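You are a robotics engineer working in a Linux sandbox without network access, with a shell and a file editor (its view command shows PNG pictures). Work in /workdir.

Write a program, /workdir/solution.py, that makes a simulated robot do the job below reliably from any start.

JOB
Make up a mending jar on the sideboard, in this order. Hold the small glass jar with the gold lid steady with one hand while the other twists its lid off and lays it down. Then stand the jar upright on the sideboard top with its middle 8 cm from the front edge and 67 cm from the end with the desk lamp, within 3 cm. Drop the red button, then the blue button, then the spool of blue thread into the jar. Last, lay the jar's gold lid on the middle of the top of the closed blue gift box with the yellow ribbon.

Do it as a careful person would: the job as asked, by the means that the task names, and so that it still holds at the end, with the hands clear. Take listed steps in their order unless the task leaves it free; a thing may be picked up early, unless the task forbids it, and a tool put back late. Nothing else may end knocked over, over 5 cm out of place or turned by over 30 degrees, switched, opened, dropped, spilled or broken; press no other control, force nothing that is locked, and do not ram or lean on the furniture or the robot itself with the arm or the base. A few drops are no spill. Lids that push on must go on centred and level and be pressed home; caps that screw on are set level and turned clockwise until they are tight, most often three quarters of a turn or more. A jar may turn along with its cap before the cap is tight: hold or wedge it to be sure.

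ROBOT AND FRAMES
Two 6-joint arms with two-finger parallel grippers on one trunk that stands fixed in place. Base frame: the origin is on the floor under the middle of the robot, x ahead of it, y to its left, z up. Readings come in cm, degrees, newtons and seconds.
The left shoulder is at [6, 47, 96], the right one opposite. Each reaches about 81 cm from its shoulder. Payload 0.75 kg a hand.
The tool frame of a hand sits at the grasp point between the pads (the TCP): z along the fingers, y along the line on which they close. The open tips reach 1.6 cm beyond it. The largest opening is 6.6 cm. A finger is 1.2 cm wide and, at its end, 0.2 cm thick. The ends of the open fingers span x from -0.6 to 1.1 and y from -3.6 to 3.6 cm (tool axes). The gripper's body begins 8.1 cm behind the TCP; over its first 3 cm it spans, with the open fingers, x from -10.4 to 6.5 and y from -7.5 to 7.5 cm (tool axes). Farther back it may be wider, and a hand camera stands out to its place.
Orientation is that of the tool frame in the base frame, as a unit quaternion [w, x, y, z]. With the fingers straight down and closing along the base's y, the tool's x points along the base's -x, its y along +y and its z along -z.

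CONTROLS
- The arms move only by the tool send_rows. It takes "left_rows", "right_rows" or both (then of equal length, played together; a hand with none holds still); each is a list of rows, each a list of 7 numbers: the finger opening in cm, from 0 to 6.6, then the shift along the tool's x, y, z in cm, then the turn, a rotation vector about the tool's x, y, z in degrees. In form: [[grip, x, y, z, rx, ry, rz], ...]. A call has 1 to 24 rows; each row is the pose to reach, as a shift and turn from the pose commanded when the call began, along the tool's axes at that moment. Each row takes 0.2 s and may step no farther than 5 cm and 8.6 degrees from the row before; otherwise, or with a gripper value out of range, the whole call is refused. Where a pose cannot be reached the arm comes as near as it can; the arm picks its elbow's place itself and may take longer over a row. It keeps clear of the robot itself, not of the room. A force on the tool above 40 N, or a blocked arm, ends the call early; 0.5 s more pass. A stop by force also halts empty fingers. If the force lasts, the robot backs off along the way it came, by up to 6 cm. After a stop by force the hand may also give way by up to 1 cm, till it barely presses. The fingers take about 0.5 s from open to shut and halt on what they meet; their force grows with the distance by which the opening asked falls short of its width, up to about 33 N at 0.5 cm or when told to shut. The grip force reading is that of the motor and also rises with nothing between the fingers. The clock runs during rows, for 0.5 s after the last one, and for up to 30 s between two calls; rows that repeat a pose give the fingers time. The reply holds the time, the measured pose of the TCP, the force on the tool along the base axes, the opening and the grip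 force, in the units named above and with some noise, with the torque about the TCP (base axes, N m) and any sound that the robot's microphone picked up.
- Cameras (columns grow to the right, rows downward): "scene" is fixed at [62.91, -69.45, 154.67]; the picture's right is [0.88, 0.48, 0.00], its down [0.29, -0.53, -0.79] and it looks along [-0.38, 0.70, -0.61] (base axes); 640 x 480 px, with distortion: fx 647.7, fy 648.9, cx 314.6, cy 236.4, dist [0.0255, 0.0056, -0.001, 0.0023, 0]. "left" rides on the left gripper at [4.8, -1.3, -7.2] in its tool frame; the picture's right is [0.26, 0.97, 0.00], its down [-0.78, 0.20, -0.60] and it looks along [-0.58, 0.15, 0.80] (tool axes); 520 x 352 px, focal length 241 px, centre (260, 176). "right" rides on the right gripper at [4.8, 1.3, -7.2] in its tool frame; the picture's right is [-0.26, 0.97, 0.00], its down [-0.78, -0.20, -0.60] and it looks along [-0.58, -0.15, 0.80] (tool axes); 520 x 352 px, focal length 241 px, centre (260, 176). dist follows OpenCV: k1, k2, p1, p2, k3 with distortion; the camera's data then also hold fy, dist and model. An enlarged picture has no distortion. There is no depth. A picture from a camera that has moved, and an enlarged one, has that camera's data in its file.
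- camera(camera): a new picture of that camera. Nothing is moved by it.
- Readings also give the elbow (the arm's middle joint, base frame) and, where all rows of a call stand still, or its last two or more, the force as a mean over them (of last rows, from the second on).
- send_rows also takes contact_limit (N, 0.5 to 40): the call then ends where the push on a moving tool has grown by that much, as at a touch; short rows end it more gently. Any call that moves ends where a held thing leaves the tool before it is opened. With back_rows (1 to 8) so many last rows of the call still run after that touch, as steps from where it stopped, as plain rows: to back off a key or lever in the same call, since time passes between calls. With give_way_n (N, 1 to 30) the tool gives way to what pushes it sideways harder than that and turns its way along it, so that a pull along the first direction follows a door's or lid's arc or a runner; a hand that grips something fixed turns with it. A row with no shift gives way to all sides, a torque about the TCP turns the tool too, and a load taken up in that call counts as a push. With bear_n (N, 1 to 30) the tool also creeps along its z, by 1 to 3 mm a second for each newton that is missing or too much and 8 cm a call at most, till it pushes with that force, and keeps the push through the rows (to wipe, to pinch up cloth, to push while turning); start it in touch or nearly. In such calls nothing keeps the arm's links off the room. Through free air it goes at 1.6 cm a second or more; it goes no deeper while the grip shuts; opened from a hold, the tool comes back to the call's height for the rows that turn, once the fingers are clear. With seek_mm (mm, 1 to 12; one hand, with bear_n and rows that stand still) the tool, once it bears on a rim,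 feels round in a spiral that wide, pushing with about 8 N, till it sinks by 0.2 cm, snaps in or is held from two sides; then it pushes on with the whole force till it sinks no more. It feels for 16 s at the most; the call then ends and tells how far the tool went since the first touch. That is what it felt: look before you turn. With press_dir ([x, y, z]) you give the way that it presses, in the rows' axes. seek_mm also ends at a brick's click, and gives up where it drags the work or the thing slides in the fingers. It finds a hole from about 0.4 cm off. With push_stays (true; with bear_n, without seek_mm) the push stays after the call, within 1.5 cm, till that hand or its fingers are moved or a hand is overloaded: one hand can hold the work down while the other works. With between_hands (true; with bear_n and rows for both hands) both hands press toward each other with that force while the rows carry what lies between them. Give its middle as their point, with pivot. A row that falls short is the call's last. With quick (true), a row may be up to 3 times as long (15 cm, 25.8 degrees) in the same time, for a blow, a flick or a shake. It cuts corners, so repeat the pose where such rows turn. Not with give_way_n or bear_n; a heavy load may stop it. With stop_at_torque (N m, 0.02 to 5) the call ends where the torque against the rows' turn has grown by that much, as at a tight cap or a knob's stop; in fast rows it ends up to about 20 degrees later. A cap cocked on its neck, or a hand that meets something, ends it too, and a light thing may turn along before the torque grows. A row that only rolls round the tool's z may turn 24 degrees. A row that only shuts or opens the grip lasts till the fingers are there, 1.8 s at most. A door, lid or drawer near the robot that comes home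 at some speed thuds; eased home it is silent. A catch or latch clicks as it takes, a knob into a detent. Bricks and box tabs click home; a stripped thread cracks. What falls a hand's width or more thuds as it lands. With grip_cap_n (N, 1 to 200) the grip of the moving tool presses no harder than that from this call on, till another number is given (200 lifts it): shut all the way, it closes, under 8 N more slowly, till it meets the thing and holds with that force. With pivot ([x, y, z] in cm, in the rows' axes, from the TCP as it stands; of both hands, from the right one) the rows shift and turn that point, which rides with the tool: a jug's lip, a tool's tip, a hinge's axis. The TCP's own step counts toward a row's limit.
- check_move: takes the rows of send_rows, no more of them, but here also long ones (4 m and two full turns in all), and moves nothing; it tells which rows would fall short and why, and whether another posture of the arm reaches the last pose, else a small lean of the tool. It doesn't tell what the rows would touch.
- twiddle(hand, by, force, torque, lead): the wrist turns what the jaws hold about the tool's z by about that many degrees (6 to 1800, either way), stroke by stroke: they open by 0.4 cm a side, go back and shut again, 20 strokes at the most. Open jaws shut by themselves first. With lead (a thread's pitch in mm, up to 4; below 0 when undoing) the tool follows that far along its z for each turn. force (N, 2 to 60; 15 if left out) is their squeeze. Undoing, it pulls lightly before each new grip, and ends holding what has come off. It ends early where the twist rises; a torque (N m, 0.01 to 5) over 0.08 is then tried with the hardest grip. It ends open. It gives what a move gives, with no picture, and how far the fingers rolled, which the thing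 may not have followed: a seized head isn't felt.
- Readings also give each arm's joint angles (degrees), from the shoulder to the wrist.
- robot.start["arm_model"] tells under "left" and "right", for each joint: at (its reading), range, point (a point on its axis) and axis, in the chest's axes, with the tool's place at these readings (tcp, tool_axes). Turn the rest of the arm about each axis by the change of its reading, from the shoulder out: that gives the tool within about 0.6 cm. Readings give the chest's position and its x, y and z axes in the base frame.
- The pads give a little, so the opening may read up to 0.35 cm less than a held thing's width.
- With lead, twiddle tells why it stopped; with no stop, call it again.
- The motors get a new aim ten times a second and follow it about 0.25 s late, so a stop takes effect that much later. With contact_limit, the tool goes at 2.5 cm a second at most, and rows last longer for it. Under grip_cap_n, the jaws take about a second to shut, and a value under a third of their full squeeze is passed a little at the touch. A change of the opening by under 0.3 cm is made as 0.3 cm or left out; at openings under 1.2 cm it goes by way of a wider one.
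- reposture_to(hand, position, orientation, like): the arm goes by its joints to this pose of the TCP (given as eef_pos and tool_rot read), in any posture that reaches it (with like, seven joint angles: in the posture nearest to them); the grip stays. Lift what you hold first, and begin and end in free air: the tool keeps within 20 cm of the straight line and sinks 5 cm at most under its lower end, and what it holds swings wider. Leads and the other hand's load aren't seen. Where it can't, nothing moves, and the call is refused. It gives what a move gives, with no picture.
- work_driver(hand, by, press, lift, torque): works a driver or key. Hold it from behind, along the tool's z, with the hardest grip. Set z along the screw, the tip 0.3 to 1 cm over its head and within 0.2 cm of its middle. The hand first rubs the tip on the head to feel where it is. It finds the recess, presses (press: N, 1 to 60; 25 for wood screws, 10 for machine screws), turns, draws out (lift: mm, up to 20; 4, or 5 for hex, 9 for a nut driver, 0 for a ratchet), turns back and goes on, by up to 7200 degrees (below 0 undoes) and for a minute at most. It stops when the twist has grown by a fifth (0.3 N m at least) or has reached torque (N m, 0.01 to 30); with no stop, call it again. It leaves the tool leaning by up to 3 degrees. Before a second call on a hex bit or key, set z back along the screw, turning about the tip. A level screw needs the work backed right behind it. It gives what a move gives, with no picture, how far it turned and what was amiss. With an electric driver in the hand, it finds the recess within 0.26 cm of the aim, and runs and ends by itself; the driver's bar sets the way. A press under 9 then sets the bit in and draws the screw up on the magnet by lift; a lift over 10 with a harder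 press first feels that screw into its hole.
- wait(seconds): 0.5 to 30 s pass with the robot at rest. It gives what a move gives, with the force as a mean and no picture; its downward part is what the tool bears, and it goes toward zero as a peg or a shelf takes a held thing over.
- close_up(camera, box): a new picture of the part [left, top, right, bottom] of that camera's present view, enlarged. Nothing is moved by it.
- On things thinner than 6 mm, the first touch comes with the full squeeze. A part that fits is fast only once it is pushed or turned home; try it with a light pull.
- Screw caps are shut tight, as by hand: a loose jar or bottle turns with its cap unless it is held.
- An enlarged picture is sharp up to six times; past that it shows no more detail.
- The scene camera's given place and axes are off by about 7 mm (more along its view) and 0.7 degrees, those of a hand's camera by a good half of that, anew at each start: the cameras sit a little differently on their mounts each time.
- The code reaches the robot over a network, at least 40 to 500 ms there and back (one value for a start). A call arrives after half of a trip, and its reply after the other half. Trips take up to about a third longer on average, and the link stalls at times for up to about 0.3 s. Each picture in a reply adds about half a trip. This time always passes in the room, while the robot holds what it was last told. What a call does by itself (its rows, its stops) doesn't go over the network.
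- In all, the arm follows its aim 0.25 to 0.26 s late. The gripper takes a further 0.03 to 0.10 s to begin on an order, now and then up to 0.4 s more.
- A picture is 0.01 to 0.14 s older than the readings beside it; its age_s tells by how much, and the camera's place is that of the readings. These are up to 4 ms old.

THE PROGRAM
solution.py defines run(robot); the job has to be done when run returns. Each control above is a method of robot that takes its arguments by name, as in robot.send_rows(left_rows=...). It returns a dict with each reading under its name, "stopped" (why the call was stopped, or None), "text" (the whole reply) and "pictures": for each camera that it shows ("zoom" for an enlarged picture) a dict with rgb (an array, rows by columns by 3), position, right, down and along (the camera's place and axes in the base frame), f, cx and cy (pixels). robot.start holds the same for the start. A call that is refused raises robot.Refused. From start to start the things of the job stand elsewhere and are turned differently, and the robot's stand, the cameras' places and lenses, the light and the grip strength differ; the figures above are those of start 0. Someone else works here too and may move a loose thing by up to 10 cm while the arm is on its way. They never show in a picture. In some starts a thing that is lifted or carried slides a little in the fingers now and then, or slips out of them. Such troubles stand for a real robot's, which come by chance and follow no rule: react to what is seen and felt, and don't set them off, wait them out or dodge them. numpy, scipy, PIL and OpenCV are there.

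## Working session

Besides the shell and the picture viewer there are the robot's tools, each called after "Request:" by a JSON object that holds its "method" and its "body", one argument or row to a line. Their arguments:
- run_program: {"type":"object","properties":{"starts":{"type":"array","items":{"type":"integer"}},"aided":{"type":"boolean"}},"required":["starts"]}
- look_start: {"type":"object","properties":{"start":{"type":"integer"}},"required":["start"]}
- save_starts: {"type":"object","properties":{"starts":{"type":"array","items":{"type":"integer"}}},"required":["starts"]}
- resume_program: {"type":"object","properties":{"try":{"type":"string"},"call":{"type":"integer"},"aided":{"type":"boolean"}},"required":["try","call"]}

Start 0 reads:
time_s: 0.0
left_eef_pos: [25.4, 14.1, 117.5]
left_tool_rot: [-0.002, 0.001, 1.0, 0.004]
left_force: [0.3, -0.5, 0.9]
left_ft_torque: [0.07, 0.02, 0.01]
left_width: 6.59
left_gripper_force: 0.0
left_joint angles: [59.5, 10.7, 0.0, 53.5, 0.0, 116.4, 59.3]
left_elbow: [11.8, 37.18, 124.4]
right_eef_pos: [30.02, -47.04, 115.84]
right_tool_rot: [-0.003, 0.0, 1.0, 0.0]
right_force: [0.3, -0.3, 0.1]
right_ft_torque: [-0.04, 0.0, -0.01]
right_width: 6.59
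right_gripper_force: 0.2
right_joint angles: [-0.1, -19.3, 0.0, 90.8, 0.0, 108.9, -0.1]
right_elbow: [1.68, -47.02, 126.3]
chest position: [-0.01, -0.0, 95.97]
chest axes: [[1.0, 0.0, 0.0], [0.0, 1.0, 0.0], [0.0, 0.0, 1.0]]
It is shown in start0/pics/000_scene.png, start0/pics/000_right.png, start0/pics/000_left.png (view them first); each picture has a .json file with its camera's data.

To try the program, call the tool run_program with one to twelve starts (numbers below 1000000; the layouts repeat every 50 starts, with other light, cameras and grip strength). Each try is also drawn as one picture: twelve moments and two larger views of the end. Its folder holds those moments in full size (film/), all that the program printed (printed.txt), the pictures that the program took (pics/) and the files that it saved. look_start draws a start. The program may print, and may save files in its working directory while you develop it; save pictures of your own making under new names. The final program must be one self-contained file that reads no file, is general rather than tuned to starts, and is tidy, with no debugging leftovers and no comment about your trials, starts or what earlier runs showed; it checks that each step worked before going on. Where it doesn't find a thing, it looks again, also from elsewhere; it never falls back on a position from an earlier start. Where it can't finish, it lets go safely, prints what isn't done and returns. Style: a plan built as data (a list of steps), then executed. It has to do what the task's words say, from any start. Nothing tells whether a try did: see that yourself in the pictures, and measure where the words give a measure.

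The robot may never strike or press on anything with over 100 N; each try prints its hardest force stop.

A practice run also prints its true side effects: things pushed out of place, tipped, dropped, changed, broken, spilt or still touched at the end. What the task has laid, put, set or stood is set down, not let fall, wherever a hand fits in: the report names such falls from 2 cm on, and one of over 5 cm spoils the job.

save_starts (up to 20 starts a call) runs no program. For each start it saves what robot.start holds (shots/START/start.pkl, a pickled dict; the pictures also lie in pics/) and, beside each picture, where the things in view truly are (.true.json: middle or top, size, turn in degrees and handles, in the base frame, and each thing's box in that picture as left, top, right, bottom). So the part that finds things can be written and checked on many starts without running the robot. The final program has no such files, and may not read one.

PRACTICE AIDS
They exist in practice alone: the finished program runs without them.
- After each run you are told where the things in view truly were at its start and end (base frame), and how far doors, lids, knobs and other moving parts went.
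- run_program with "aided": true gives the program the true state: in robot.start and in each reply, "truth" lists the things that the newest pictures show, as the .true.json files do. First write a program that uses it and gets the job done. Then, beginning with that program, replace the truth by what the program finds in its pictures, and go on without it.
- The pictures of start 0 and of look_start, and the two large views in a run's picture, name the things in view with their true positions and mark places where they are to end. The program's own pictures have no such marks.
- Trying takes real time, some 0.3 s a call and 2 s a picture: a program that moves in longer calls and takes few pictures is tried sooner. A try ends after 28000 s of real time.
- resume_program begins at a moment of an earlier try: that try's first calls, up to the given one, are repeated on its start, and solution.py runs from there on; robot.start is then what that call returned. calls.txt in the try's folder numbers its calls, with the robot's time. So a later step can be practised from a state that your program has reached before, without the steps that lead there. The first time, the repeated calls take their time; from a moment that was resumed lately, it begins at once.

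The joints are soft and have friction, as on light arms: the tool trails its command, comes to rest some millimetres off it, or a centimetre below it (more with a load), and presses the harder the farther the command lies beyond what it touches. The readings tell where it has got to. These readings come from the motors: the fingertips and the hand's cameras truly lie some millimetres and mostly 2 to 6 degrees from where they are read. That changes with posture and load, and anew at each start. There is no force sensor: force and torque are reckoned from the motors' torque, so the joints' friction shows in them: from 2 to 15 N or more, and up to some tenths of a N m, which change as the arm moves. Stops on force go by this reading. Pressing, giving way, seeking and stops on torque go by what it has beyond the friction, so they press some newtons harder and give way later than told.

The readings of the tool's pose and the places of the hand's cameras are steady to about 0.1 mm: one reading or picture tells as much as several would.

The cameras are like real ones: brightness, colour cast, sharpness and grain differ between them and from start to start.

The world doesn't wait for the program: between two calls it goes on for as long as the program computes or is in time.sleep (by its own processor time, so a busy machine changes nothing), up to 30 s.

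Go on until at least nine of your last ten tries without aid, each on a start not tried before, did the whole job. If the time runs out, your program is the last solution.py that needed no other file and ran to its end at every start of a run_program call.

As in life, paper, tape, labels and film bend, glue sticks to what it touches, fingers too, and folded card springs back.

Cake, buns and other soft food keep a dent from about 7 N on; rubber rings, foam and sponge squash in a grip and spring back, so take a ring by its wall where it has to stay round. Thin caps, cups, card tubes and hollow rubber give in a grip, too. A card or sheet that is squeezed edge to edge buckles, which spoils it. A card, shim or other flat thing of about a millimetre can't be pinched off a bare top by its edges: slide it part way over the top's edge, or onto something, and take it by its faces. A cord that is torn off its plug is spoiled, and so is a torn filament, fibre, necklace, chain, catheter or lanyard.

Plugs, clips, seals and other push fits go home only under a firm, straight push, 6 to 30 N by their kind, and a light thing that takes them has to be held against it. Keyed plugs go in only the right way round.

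```bash
cd /workdir; ls -laR . | head -50; cat start0/pics/*.json; nproc; free -g; python3 -V; pip list 2>/dev/null
```

```text
.:
total 16
drwxr-xr-x  4 agent agent 4096 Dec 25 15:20 .
drwxr-xr-x 22 root  root  4096 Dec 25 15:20 ..
drwxr-xr-x  2 agent agent 4096 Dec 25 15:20 pics
drwxr-xr-x  3 agent agent 4096 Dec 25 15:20 start0

./pics:
total 8
drwxr-xr-x 2 agent agent 4096 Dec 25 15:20 .
drwxr-xr-x 4 agent agent 4096 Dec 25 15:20 ..

./start0:
total 12
drwxr-xr-x 3 agent agent 4096 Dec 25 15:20 .
drwxr-xr-x 4 agent agent 4096 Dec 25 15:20 ..
drwxr-xr-x 2 agent agent 4096 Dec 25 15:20 pics

./start0/pics:
total 956
drwxr-xr-x 2 agent agent   4096 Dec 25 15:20 .
drwxr-xr-x 3 agent agent   4096 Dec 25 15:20 ..
-rw-r--r-- 1 agent agent    194 Jan  1  1970 000_left.json
-rw-r--r-- 1 agent agent 237137 Jan  1  1970 000_left.png
-rw-r--r-- 1 agent agent    196 Jan  1  1970 000_right.json
-rw-r--r-- 1 agent agent 255305 Jan  1  1970 000_right.png
-rw-r--r-- 1 agent agent    273 Jan  1  1970 000_scene.json
-rw-r--r-- 1 agent agent 461955 Jan  1  1970 000_scene.png
{"position": [20.61, 12.69, 124.66], "right": [-0.255, 0.9669, 0.0089], "down": [0.778, 0.1997, 0.5957], "along": [0.5742, 0.1587, -0.8031], "f": 240.9, "cx": 260.0, "cy": 176.0, "age_s": 0.021}{"position": [25.3, -45.75, 123.11], "right": [0.2545, 0.9671, -0.0024], "down": [0.779, -0.2034, 0.5931], "along": [0.573, -0.1529, -0.8052], "f": 240.9, "cx": 260.0, "cy": 176.0, "age_s": 0.034}{"position": [62.91, -69.45, 154.67], "right": [0.8779, 0.4789, 0.0], "down": [0.2909, -0.5332, -0.7944], "along": [-0.3805, 0.6974, -0.6074], "f": 647.7, "cx": 314.6, "cy": 236.4, "fy": 648.9, "dist": [0.0255, 0.0056, -0.001, 0.0023, 0], "model": "radial", "age_s": 0.099}2
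               total        used        free      shared  buff/cache   available
Mem:               3           0           3           0           0           3
Swap:              0           0           0
Python 3.13.15
```

View /workdir/start0/pics/000_scene.png

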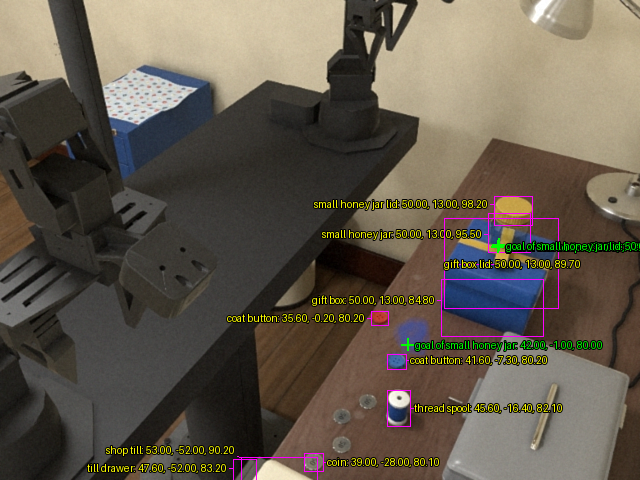

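View /workdir/start0/pics/000_right.png

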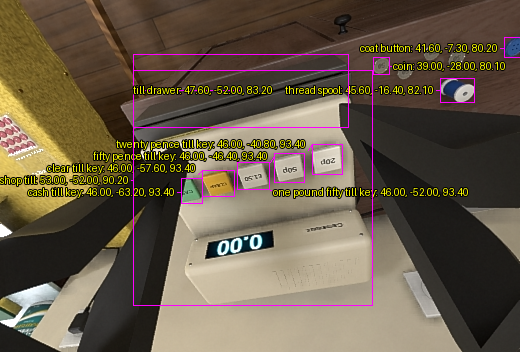

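View /workdir/start0/pics/000_left.png

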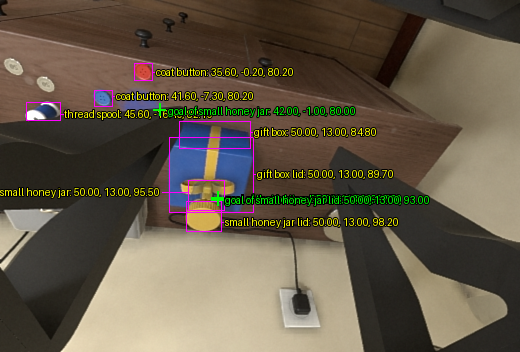

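Request:
{"method": "save_starts", "body": {
  "starts": [0,1,2,3,4,5,6,7,8,9,10,11,12,13,14,15,16,17,18,19]
}}

```text
shots/0: start.pkl, pics/000_scene.true.json, pics/000_right.true.json, pics/000_left.true.json
shots/1: start.pkl, pics/000_scene.true.json, pics/000_right.true.json, pics/000_left.true.json
shots/2: start.pkl, pics/000_scene.true.json, pics/000_right.true.json, pics/000_left.true.json
shots/3: start.pkl, pics/000_scene.true.json, pics/000_right.true.json, pics/000_left.true.json
shots/4: start.pkl, pics/000_scene.true.json, pics/000_right.true.json, pics/000_left.true.json
shots/5: start.pkl, pics/000_scene.true.json, pics/000_right.true.json, pics/000_left.true.json
shots/6: start.pkl, pics/000_scene.true.json, pics/000_right.true.json, pics/000_left.true.json
shots/7: start.pkl, pics/000_scene.true.json, pics/000_right.true.json, pics/000_left.true.json
shots/8: start.pkl, pics/000_scene.true.json, pics/000_right.true.json, pics/000_left.true.json
shots/9: start.pkl, pics/000_scene.true.json, pics/000_right.true.json, pics/000_left.true.json
shots/10: start.pkl, pics/000_scene.true.json, pics/000_right.true.json, pics/000_left.true.json
shots/11: start.pkl, pics/000_scene.true.json, pics/000_right.true.json, pics/000_left.true.json
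shots/12: start.pkl, pics/000_scene.true.json, pics/000_right.true.json, pics/000_left.true.json
shots/13: start.pkl, pics/000_scene.true.json, pics/000_right.true.json, pics/000_left.true.json
shots/14: start.pkl, pics/000_scene.true.json, pics/000_right.true.json, pics/000_left.true.json
shots/15: start.pkl, pics/000_scene.true.json, pics/000_right.true.json, pics/000_left.true.json
shots/16: start.pkl, pics/000_scene.true.json, pics/000_right.true.json, pics/000_left.true.json
shots/17: start.pkl, pics/000_scene.true.json, pics/000_right.true.json, pics/000_left.true.json
start 18: the simulator could not run this start; take another
shots/19: start.pkl, pics/000_scene.true.json, pics/000_right.true.json, pics/000_left.true.json
```

Request:
{"method": "look_start", "body": {
  "start": 1
}}

```text
time_s: 0.0
left_eef_pos: [29.16, 20.1, 117.49]
left_tool_rot: [-0.003, 0.001, 1.0, 0.003]
left_force: [0.6, 0.0, 0.0]
left_ft_torque: [0.02, 0.02, 0.0]
left_width: 6.6
left_gripper_force: 0.0
left_joint angles: [49.2, 4.2, 0.0, 62.2, 0.0, 114.1, 49.1]
left_elbow: [11.31, 40.8, 125.51]
right_eef_pos: [27.45, -9.44, 117.31]
right_tool_rot: [-0.002, 0.0, 1.0, -0.004]
right_force: [-0.5, -1.8, -1.0]
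right_ft_torque: [0.1, -0.03, 0.02]
right_width: 6.6
right_gripper_force: 0.0
right_joint angles: [60.3, 26.8, 0.0, 28.2, 0.0, 125.5, 60.2]
right_elbow: [15.32, -30.62, 120.1]
chest position: [-0.0, -0.01, 96.0]
chest axes: [[1.0, -0.0002, 0.0], [0.0002, 1.0, 0.0], [0.0, 0.0, 1.0]]
pictures: runs/002_start1/pics/000_scene.png, runs/002_start1/pics/000_right.png, runs/002_start1/pics/000_left.png
```

```bash
cd /workdir; ls -R shots/0; cat shots/0/pics/000_scene.true.json; echo; python3 -c "
import pickle
d=pickle.load(open('shots/0/start.pkl','rb'))
for k,v in d.items():
    if k=='pictures':
        for c,p in v.items(): print(c,{a:(b if a!='rgb' else b.shape) for a,b in p.items()})
    else: print(k,v)
"; python3 -c "
import numpy,scipy,cv2,PIL;print(numpy.__version__,scipy.__version__,cv2.__version__,PIL.__version__)"; python3 -c "import matplotlib" ; python3 -c "import mujoco"; python3 -c "import sklearn"
```

```text
shots/0:
pics
start.pkl

shots/0/pics:
000_left.json
000_left.png
000_left.true.json
000_right.json
000_right.png
000_right.true.json
000_scene.json
000_scene.png
000_scene.true.json
{"time_s": 0.0, "things": [{"name": "small honey jar", "centre": [50.0, 13.0, 95.5], "size": [5.6, 5.6, 6.4], "yaw": -90.0, "tilt": 0, "foot_top_z": [92.3, 98.7], "box": [488, 213, 530, 252]}, {"name": "coat button", "centre": [35.6, -0.2, 80.2], "size": [2.8, 2.8, 0.5], "yaw": 148.0, "tilt": 0, "foot_top_z": [80.0, 80.5], "box": [371, 311, 388, 325]}, {"name": "jar small", "top": [50.0, 13.0, 92.7], "size": [3.8, 3.8], "yaw": -90.0}, {"name": "coat button", "centre": [41.6, -7.3, 80.2], "size": [2.8, 2.8, 0.5], "yaw": 0.0, "tilt": 0, "foot_top_z": [80.0, 80.5], "box": [387, 354, 406, 369]}, {"name": "thread spool", "centre": [45.6, -16.4, 82.1], "size": [2.8, 2.8, 4.3], "yaw":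 152.0, "tilt": 0, "foot_top_z": [80.0, 84.3], "box": [387, 390, 410, 426]}, {"name": "small honey jar lid", "centre": [50.0, 13.0, 98.2], "size": [5.2, 5.2, 1.6], "yaw": -90.0, "tilt": 0, "foot_top_z": [97.4, 99.0], "box": [494, 196, 532, 225]}, {"name": "gift box lid", "centre": [50.0, 13.0, 89.7], "size": [13.9, 13.9, 5.2], "yaw": -90.0, "tilt": 0, "foot_top_z": [87.1, 92.3], "box": [444, 218, 558, 308]}, {"name": "fifty pence till key", "centre": [46.0, -46.4, 93.4], "handles": [[46.0, -46.4, 93.8]], "moves": "slides", "axis": [0.0, 0.0, -1.0], "now": -0.0, "shut_open": [0.0, 0.4]}, {"name": "one pound fifty till key", "centre": [46.0, -52.0, 93.4], "handles": [[46.0, -52.0, 93.8]], "moves": "slides", "axis": [0.0, 0.0, -1.0], "now": -0.0, "shut_open": [0.0, 0.4]}, {"name": "twenty pence till key", "centre": [46.0, -40.8, 93.4], "handles": [[46.0, -40.8, 93.8]], "moves": "slides", "axis": [0.0, 0.0, -1.0], "now": -0.0, "shut_open": [0.0, 0.4]}, {"name": "clear till key", "centre": [46.0, -57.6, 93.4], "handles": [[46.0, -57.6, 93.8]], "moves": "slides", "axis": [0.0, 0.0, -1.0], "now": -0.0, "shut_open": [0.0, 0.4]}, {"name": "cash till key", "centre": [46.0, -63.2, 93.4], "handles": [[46.0, -63.2, 93.8]], "moves": "slides", "axis": [0.0, 0.0, -1.0], "now": -0.0, "shut_open": [0.0, 0.4]}, {"name": "shop till", "centre": [53.0, -52.0, 90.2], "size": [33.0, 34.0, 20.5], "yaw": -90.0, "tilt": 0, "foot_top_z": [80.0, 100.5], "box": [241, 457, 317, 483]}, {"name": "till drawer", "centre": [47.6, -52.0, 83.2], "handles": [[34.9, -52.0, 85.0]], "moves": "slides", "axis": [-1.0, 0.0, 0.0], "now": 0.0, "shut_open": [0.0, 15.0], "box": [233, 459, 256, 483]}, {"name": "gift box", "centre": [50.0, 13.0, 84.8], "size": [13.1, 13.1, 9.7], "yaw": -90.0, "tilt": 0, "foot_top_z": [80.0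, 89.7], "box": [441, 279, 543, 336]}, {"name": "coin", "centre": [39.0, -28.0, 80.1], "size": [2.4, 2.4, 0.2], "yaw": -90.0, "tilt": 0, "foot_top_z": [80.0, 80.2], "box": [304, 453, 323, 471]}]}
stopped None
text time_s: 0.0
left_eef_pos: [25.4, 14.1, 117.5]
left_tool_rot: [-0.002, 0.001, 1.0, 0.004]
left_force: [0.3, -0.5, 0.9]
left_ft_torque: [0.07, 0.02, 0.01]
left_width: 6.59
left_gripper_force: 0.0
left_joint angles: [59.5, 10.7, 0.0, 53.5, 0.0, 116.4, 59.3]
left_elbow: [11.8, 37.18, 124.4]
right_eef_pos: [30.02, -47.04, 115.84]
right_tool_rot: [-0.003, 0.0, 1.0, 0.0]
right_force: [0.3, -0.3, 0.1]
right_ft_torque: [-0.04, 0.0, -0.01]
right_width: 6.59
right_gripper_force: 0.2
right_joint angles: [-0.1, -19.3, 0.0, 90.8, 0.0, 108.9, -0.1]
right_elbow: [1.68, -47.02, 126.3]
chest position: [-0.01, -0.0, 95.97]
chest axes: [[1.0, 0.0, 0.0], [0.0, 1.0, 0.0], [0.0, 0.0, 1.0]]
time_s 0.0
left_eef_pos [25.4, 14.1, 117.5]
left_tool_rot [-0.002, 0.001, 1.0, 0.004]
left_force [0.3, -0.5, 0.9]
left_ft_torque [0.07, 0.02, 0.01]
left_width 6.59
left_gripper_force 0.0
left_joint angles [59.5, 10.7, 0.0, 53.5, 0.0, 116.4, 59.3]
left_elbow [11.8, 37.18, 124.4]
right_eef_pos [30.02, -47.04, 115.84]
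right_tool_rot [-0.003, 0.0, 1.0, 0.0]
right_force [0.3, -0.3, 0.1]
right_ft_torque [-0.04, 0.0, -0.01]
right_width 6.59
right_gripper_force 0.2
right_joint angles [-0.1, -19.3, 0.0, 90.8, 0.0, 108.9, -0.1]
right_elbow [1.68, -47.02, 126.3]
chest position [-0.01, -0.0, 95.97]
chest axes [[1.0, 0.0, 0.0], [0.0, 1.0, 0.0], [0.0, 0.0, 1.0]]
scene {'position': array([ 62.91, -69.45, 154.67]), 'right': array([0.8779, 0.4789, 0.    ]), 'down': array([ 0.2909, -0.5332, -0.7944]), 'along': array([-0.3805,  0.6974, -0.6074]), 'f': 647.7, 'cx': 314.6, 'cy': 236.4, 'fy': 648.9, 'dist': array([ 0.0255,  0.0056, -0.001 ,  0.0023,  0.    ]), 'model': 'radial', 'age_s': 0.099, 'rgb': (480, 640, 3)}
right {'position': array([ 25.3 , -45.75, 123.11]), 'right': array([ 0.2545,  0.9671, -0.0024]), 'down': array([ 0.779 , -0.2034,  0.5931]), 'along': array([ 0.573 , -0.1529, -0.8052]), 'f': 240.9, 'cx': 260.0, 'cy': 176.0, 'age_s': 0.034, 'rgb': (352, 520, 3)}
left {'position': array([ 20.61,  12.69, 124.66]), 'right': array([-0.255 ,  0.9669,  0.0089]), 'down': array([0.778 , 0.1997, 0.5957]), 'along': array([ 0.5742,  0.1587, -0.8031]), 'f': 240.9, 'cx': 260.0, 'cy': 176.0, 'age_s': 0.021, 'rgb': (352, 520, 3)}
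arm_model {'left': {'at': [59.5, 10.65, 0.0, 53.52, -0.01, 116.43, 59.31], 'range': [[-175.0, 175.0], [-104.0, 70.0], [0.0, 0.0], [2.0, 178.0], [-175.0, 175.0], [-105.0, 126.0], [-175.0, 175.0]], 'point': [[6.0, 47.0, -4.8], [6.0, 47.0, 0.0], [6.0, 47.0, 0.0], [11.79, 37.18, 28.38], [20.92, 21.67, 37.1], [25.49, 13.91, 41.45], [25.44, 14.01, 30.98]], 'axis': [[0.0, 0.0, -1.0], [0.8616, 0.5076, 0.0], [0.0, 0.0, 0.0], [0.8616, 0.5076, 0.0], [-0.4569, 0.7755, -0.4357], [0.8615, 0.5077, 0.0002], [0.0051, -0.0092, 0.9999]], 'slides': [False, False, False, False, False, False, False], 'tcp': [25.4, 14.1, 21.48], 'tool_axes': [[-1.0, 0.0023, 0.0044], [0.0024, 1.0, 0.0091], [-0.0043, 0.0092, -0.9999]]}, 'right': {'at': [-0.05, -19.28, 0.0, 90.76, -0.03, 108.9, -0.12], 'range': [[-175.0, 175.0], [-104.0, 70.0], [0.0, 0.0], [2.0, 178.0], [-175.0, 175.0], [-105.0, 126.0], [-175.0, 175.0]], 'point': [[6.0, -47.0, -4.81], [6.0, -47.0, 0.0], [6.0, -47.0, 0.0], [1.72, -47.0, 30.28], [20.68, -47.01, 36.64], [30.16, -47.02, 39.81], [30.09, -47.03, 29.34]], 'axis': [[0.0, 0.0, 1.0], [0.0009, 1.0, 0.0], [0.0, 0.0, 0.0], [0.0009, 1.0, 0.0], [0.9482, -0.0009, 0.3177], [0.0011, 1.0, -0.0005], [-0.0067, -0.0005, -1.0]], 'slides': [False, False, False, False, False, False, False], 'tcp': [30.04, -47.03, 19.84], 'tool_axes': [[-1.0, -0.0003, 0.0059], [-0.0003, 1.0, -0.0005], [-0.0059, -0.0005, -1.0]]}}
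2.3.5 1.16.1 4.12.0 12.3.0Traceback (most recent call last):
  File "<string>", line 1, in <module>
    import matplotlib
ModuleNotFoundError: No module named 'matplotlib'
Traceback (most recent call last):
  File "<string>", line 1, in <module>
    import sklearn
ModuleNotFoundError: No module named 'sklearn'
```

Request:
{"method": "save_starts", "body": {
  "starts": [20,21,22,23,24,25,26,27,28,29]
}}

```text
shots/20: start.pkl, pics/000_scene.true.json, pics/000_right.true.json, pics/000_left.true.json
shots/21: start.pkl, pics/000_scene.true.json, pics/000_right.true.json, pics/000_left.true.json
shots/22: start.pkl, pics/000_scene.true.json, pics/000_right.true.json, pics/000_left.true.json
shots/23: start.pkl, pics/000_scene.true.json, pics/000_right.true.json, pics/000_left.true.json
shots/24: start.pkl, pics/000_scene.true.json, pics/000_right.true.json, pics/000_left.true.json
shots/25: start.pkl, pics/000_scene.true.json, pics/000_right.true.json, pics/000_left.true.json
shots/26: start.pkl, pics/000_scene.true.json, pics/000_right.true.json, pics/000_left.true.json
shots/27: start.pkl, pics/000_scene.true.json, pics/000_right.true.json, pics/000_left.true.json
shots/28: start.pkl, pics/000_scene.true.json, pics/000_right.true.json, pics/000_left.true.json
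shots/29: start.pkl, pics/000_scene.true.json, pics/000_right.true.json, pics/000_left.true.json
```

```bash
cd /workdir; mkdir -p dev; cat > dev/mont.py <<'E'
import sys,cv2,numpy as np,glob
def mont(files,out,cols=3,scale=1.0,labels=None):
    ims=[]
    for i,f in enumerate(files):
        im=cv2.imread(f) if isinstance(f,str) else f.copy()
        if scale!=1: im=cv2.resize(im,None,fx=scale,fy=scale,interpolation=cv2.INTER_AREA if scale<1 else cv2.INTER_CUBIC)
        l=labels[i] if labels else (f[-32:] if isinstance(f,str) else '')
        cv2.putText(im,str(l),(3,14),cv2.FONT_HERSHEY_SIMPLEX,0.45,(0,255,255),1)
        ims.append(im)
    h=max(i.shape[0] for i in ims);w=max(i.shape[1] for i in ims)
    rows=(len(ims)+cols-1)//cols
    M=np.zeros((rows*h,cols*w,3),np.uint8)
    for i,im in enumerate(ims):
        r,c=divmod(i,cols);M[r*h:r*h+im.shape[0],c*w:c*w+im.shape[1]]=im
    cv2.imwrite(out,M)
if __name__=='__main__':
    mont(sys.argv[4:],sys.argv[1],int(sys.argv[2]),float(sys.argv[3]))
E
python3 dev/mont.py dev/m1.png 3 1 shots/{1,2,3,4,5,6,7,8,9}/pics/000_scene.png
python3 dev/mont.py dev/m2.png 3 1 shots/{10,11,12,13,14,15,16,17,19}/pics/000_scene.png
python3 - <<'E'
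import json,glob,pickle
for s in range(30):
    try: d=pickle.load(open(f'shots/{s}/start.pkl','rb'))
    except: continue
    T={}
    for c in ['scene','left','right']:
        for t in json.load(open(f'shots/{s}/pics/000_{c}.true.json'))['things']:
            k=(t['name'],tuple(t.get('centre',t.get('top'))))
            T[k]=t
    print(s,d['left_eef_pos'],d['right_eef_pos'],d['chest position'],d['pictures']['scene']['position'])
    for k,t in T.items():
        if 'key' in k[0] or k[0] in('till drawer',):continue
        print('    ',k[0],k[1],t.get('size'),t.get('yaw'),t.get('tilt'))
    if s>7:break
E
```

```text
0 [25.4, 14.1, 117.5] [30.02, -47.04, 115.84] [-0.01, -0.0, 95.97] [ 62.91 -69.45 154.67]
     small honey jar (50.0, 13.0, 95.5) [5.6, 5.6, 6.4] -90.0 0
     coat button (35.6, -0.2, 80.2) [2.8, 2.8, 0.5] 148.0 0
     jar small (50.0, 13.0, 92.7) [3.8, 3.8] -90.0 None
     coat button (41.6, -7.3, 80.2) [2.8, 2.8, 0.5] 0.0 0
     thread spool (45.6, -16.4, 82.1) [2.8, 2.8, 4.3] 152.0 0
     small honey jar lid (50.0, 13.0, 98.2) [5.2, 5.2, 1.6] -90.0 0
     gift box lid (50.0, 13.0, 89.7) [13.9, 13.9, 5.2] -90.0 0
     shop till (53.0, -52.0, 90.2) [33.0, 34.0, 20.5] -90.0 0
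     gift box (50.0, 13.0, 84.8) [13.1, 13.1, 9.7] -90.0 0
     coin (39.0, -28.0, 80.1) [2.4, 2.4, 0.2] -90.0 0
1 [29.16, 20.1, 117.49] [27.45, -9.44, 117.31] [-0.0, -0.01, 96.0] [ 42.6  -48.2  156.46]
     small honey jar (45.0, 13.0, 95.5) [5.6, 5.6, 6.4] -90.0 0
     sideboard top (49.8, -4.0, 80.0) [134.0, 40.8] -90.0 None
     coat button (30.5, 1.2, 80.2) [2.8, 2.8, 0.5] 31.0 0
     jar small (45.0, 13.0, 92.7) [3.8, 3.8] -90.0 None
     coat button (45.9, 0.6, 80.2) [2.8, 2.8, 0.5] -23.0 0
     thread spool (42.6, -16.1, 82.1) [2.8, 2.8, 4.3] 51.0 0
     small honey jar lid (45.0, 13.0, 98.2) [5.2, 5.2, 1.6] -90.0 0
     gift box lid (45.0, 13.0, 89.7) [13.9, 13.9, 5.2] -90.0 0
     gift box (45.0, 13.0, 84.8) [13.1, 13.1, 9.7] -90.0 0
     coin (36.0, -16.0, 80.1) [2.4, 2.4, 0.2] -90.0 0
     coin (34.0, -20.0, 80.1) [2.4, 2.4, 0.2] -90.0 0
     coin (36.0, -24.0, 80.1) [2.4, 2.4, 0.2] -90.0 0
     coin (34.0, -28.0, 80.1) [2.4, 2.4, 0.2] -90.0 0
     cash box lid (57.7, -13.0, 87.6) None None None
2 [25.59, 13.74, 117.42] [27.41, -9.68, 117.44] [-0.0, 0.01, 96.0] [ 48.77 -55.72 145.13]
     small honey jar (40.0, 13.0, 95.5) [5.6, 5.6, 6.4] -90.0 0
     sideboard top (44.8, -4.0, 80.0) [134.0, 40.8] -90.0 None
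     coat button (41.3, -13.3, 80.2) [2.8, 2.8, 0.5] 105.0 0
     jar small (40.0, 13.0, 92.7) [3.8, 3.8] -90.0 None
     coat button (39.8, -5.1, 80.2) [2.8, 2.8, 0.5] 133.0 0
     thread spool (29.9, -11.4, 82.1) [2.8, 2.8, 4.3] 140.0 0
     small honey jar lid (40.0, 13.0, 98.2) [5.2, 5.2, 1.6] -90.0 0
     gift box lid (40.0, 13.0, 89.7) [13.9, 13.9, 5.2] -90.0 0
     gift box (40.0, 13.0, 84.8) [13.1, 13.1, 9.7] -90.0 0
     coin (31.0, -16.0, 80.1) [2.4, 2.4, 0.2] -90.0 0
     coin (29.0, -20.0, 80.1) [2.4, 2.4, 0.2] -90.0 0
     cash box lid (52.8, -13.0, 87.6) None None None
     coin (31.0, -24.0, 80.1) [2.4, 2.4, 0.2] -90.0 0
     coin (29.0, -28.0, 80.1) [2.4, 2.4, 0.2] -90.0 0
3 [30.44, 18.23, 117.49] [30.06, -47.03, 115.81] [0.0, -0.02, 96.0] [ 57.51 -79.47 147.23]
     small honey jar (50.0, 13.0, 95.5) [5.6, 5.6, 6.4] -90.0 0
     sideboard top (54.8, -4.0, 80.0) [134.0, 40.8] -90.0 None
     coat button (50.9, 3.0, 80.2) [2.8, 2.8, 0.5] -166.0 0
     jar small (50.0, 13.0, 92.7) [3.8, 3.8] -90.0 None
     coat button (50.1, -14.0, 80.2) [2.8, 2.8, 0.5] -23.0 0
     thread spool (50.4, -4.5, 82.1) [2.8, 2.8, 4.3] 75.0 0
     small honey jar lid (50.0, 13.0, 98.2) [5.2, 5.2, 1.6] -90.0 0
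     gift box lid (50.0, 13.0, 89.7) [13.9, 13.9, 5.2] -90.0 0
     shop till (53.0, -52.0, 90.2) [33.0, 34.0, 20.5] -90.0 0
     gift box (50.0, 13.0, 84.8) [13.1, 13.1, 9.7] -90.0 0
4 [25.82, 13.24, 117.46] [30.06, -47.02, 115.88] [-0.02, 0.0, 96.0] [ 40.12  67.92 185.32]
     small honey jar (45.0, 13.0, 95.5) [5.6, 5.6, 6.4] -90.0 0
     sideboard top (49.8, -4.0, 80.0) [134.0, 40.8] -90.0 None
     coat button (31.3, 3.2, 80.2) [2.8, 2.8, 0.5] -173.0 0
     jar small (45.0, 13.0, 92.7) [3.8, 3.8] -90.0 None
     coat button (39.9, -15.9, 80.2) [2.8, 2.8, 0.5] 98.0 0
     thread spool (33.3, -11.3, 82.1) [2.8, 2.8, 4.3] 11.0 0
     small honey jar lid (45.0, 13.0, 98.2) [5.2, 5.2, 1.6] -90.0 0
     gift box lid (45.0, 13.0, 89.7) [13.9, 13.9, 5.2] -90.0 0
     shop till (48.0, -52.0, 90.2) [33.0, 34.0, 20.5] -90.0 0
     gift box (45.0, 13.0, 84.8) [13.1, 13.1, 9.7] -90.0 0
5 [30.02, 47.11, 117.08] [30.33, -18.31, 117.44] [-0.0, 0.01, 96.0] [-47.97 -59.07 163.17]
     small honey jar (45.0, 3.0, 95.5) [5.6, 5.6, 6.4] -90.0 0
     sideboard top (49.8, -14.0, 80.0) [134.0, 40.8] -90.0 None
     coat button (46.5, -10.9, 80.2) [2.8, 2.8, 0.5] 71.0 0
     jar small (45.0, 3.0, 92.7) [3.8, 3.8] -90.0 None
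     coat button (30.8, -15.4, 80.2) [2.8, 2.8, 0.5] 48.0 0
     thread spool (44.2, -20.3, 82.1) [2.8, 2.8, 4.3] 78.0 0
     small honey jar lid (45.0, 3.0, 98.2) [5.2, 5.2, 1.6] -90.0 0
     gift box lid (45.0, 3.0, 89.7) [13.9, 13.9, 5.2] -90.0 0
     desk lamp (50.1, 44.0, 102.8) [17.0, 37.4, 45.6] -90.0 0
     coin (36.0, -26.0, 80.1) [2.4, 2.4, 0.2] -90.0 0
     coin (34.0, -30.0, 80.1) [2.4, 2.4, 0.2] -90.0 0
     cash box lid (57.8, -23.0, 87.6) None None None
     coin (36.0, -34.0, 80.1) [2.4, 2.4, 0.2] -90.0 0
     coin (34.0, -38.0, 80.1) [2.4, 2.4, 0.2] -90.0 0
6 [25.27, 14.15, 117.51] [30.04, -46.98, 115.85] [-0.0, -0.0, 96.01] [ 39.18 -84.5  143.16]
     small honey jar (50.0, 13.0, 95.5) [5.6, 5.6, 6.4] -90.0 0
     sideboard top (54.8, -4.0, 80.0) [134.0, 40.8] -90.0 None
     coat button (51.8, -6.0, 80.2) [2.8, 2.8, 0.5] 94.0 0
     jar small (50.0, 13.0, 92.7) [3.8, 3.8] -90.0 None
     coat button (51.0, -17.0, 80.2) [2.8, 2.8, 0.5] -169.0 0
     thread spool (39.3, -12.4, 82.1) [2.8, 2.8, 4.3] 49.0 0
     small honey jar lid (50.0, 13.0, 98.2) [5.2, 5.2, 1.6] -90.0 0
     gift box lid (50.0, 13.0, 89.7) [13.9, 13.9, 5.2] -90.0 0
     shop till (53.0, -52.0, 90.2) [33.0, 34.0, 20.5] -90.0 0
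     coin (39.0, -28.0, 80.1) [2.4, 2.4, 0.2] -90.0 0
7 [26.83, 11.03, 117.45] [30.04, -47.04, 115.81] [0.0, -0.0, 96.0] [ 49.03 -80.24 145.  ]
     small honey jar (45.0, 8.0, 95.5) [5.6, 5.6, 6.4] -90.0 0
     coat button (42.1, -16.7, 80.2) [2.8, 2.8, 0.5] -170.0 0
     jar small (45.0, 8.0, 92.7) [3.8, 3.8] -90.0 None
     coat button (43.4, -5.4, 80.2) [2.8, 2.8, 0.5] 123.0 0
     thread spool (39.5, -21.8, 82.1) [2.8, 2.8, 4.3] -18.0 0
     small honey jar lid (45.0, 8.0, 98.2) [5.2, 5.2, 1.6] -90.0 0
     gift box lid (45.0, 8.0, 89.7) [13.9, 13.9, 5.2] -90.0 0
     shop till (48.0, -57.0, 90.2) [33.0, 34.0, 20.5] -90.0 0
     coin (34.0, -33.0, 80.1) [2.4, 2.4, 0.2] -90.0 0
     gift box (45.0, 8.0, 84.8) [13.1, 13.1, 9.7] -90.0 0
     coin (36.0, -29.0, 80.1) [2.4, 2.4, 0.2] -90.0 0
8 [25.69, 13.5, 117.38] [30.05, -47.04, 115.82] [0.01, -0.01, 96.02] [ 53.04 -79.98 140.73]
     small honey jar (40.0, 13.0, 95.5) [5.6, 5.6, 6.4] -90.0 0
     coat button (37.4, 1.1, 80.2) [2.8, 2.8, 0.5] -92.0 0
     jar small (40.0, 13.0, 92.7) [3.8, 3.8] -90.0 None
     coat button (36.7, -20.4, 80.2) [2.8, 2.8, 0.5] -135.0 0
     thread spool (39.0, -8.7, 82.1) [2.8, 2.8, 4.3] -64.0 0
     small honey jar lid (40.0, 13.0, 98.2) [5.2, 5.2, 1.6] -90.0 0
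     gift box lid (40.0, 13.0, 89.7) [13.9, 13.9, 5.2] -90.0 0
     shop till (43.0, -52.0, 90.2) [33.0, 34.0, 20.5] -90.0 0
     gift box (40.0, 13.0, 84.8) [13.1, 13.1, 9.7] -90.0 0
     coin (31.0, -24.0, 80.1) [2.4, 2.4, 0.2] -90.0 0
```

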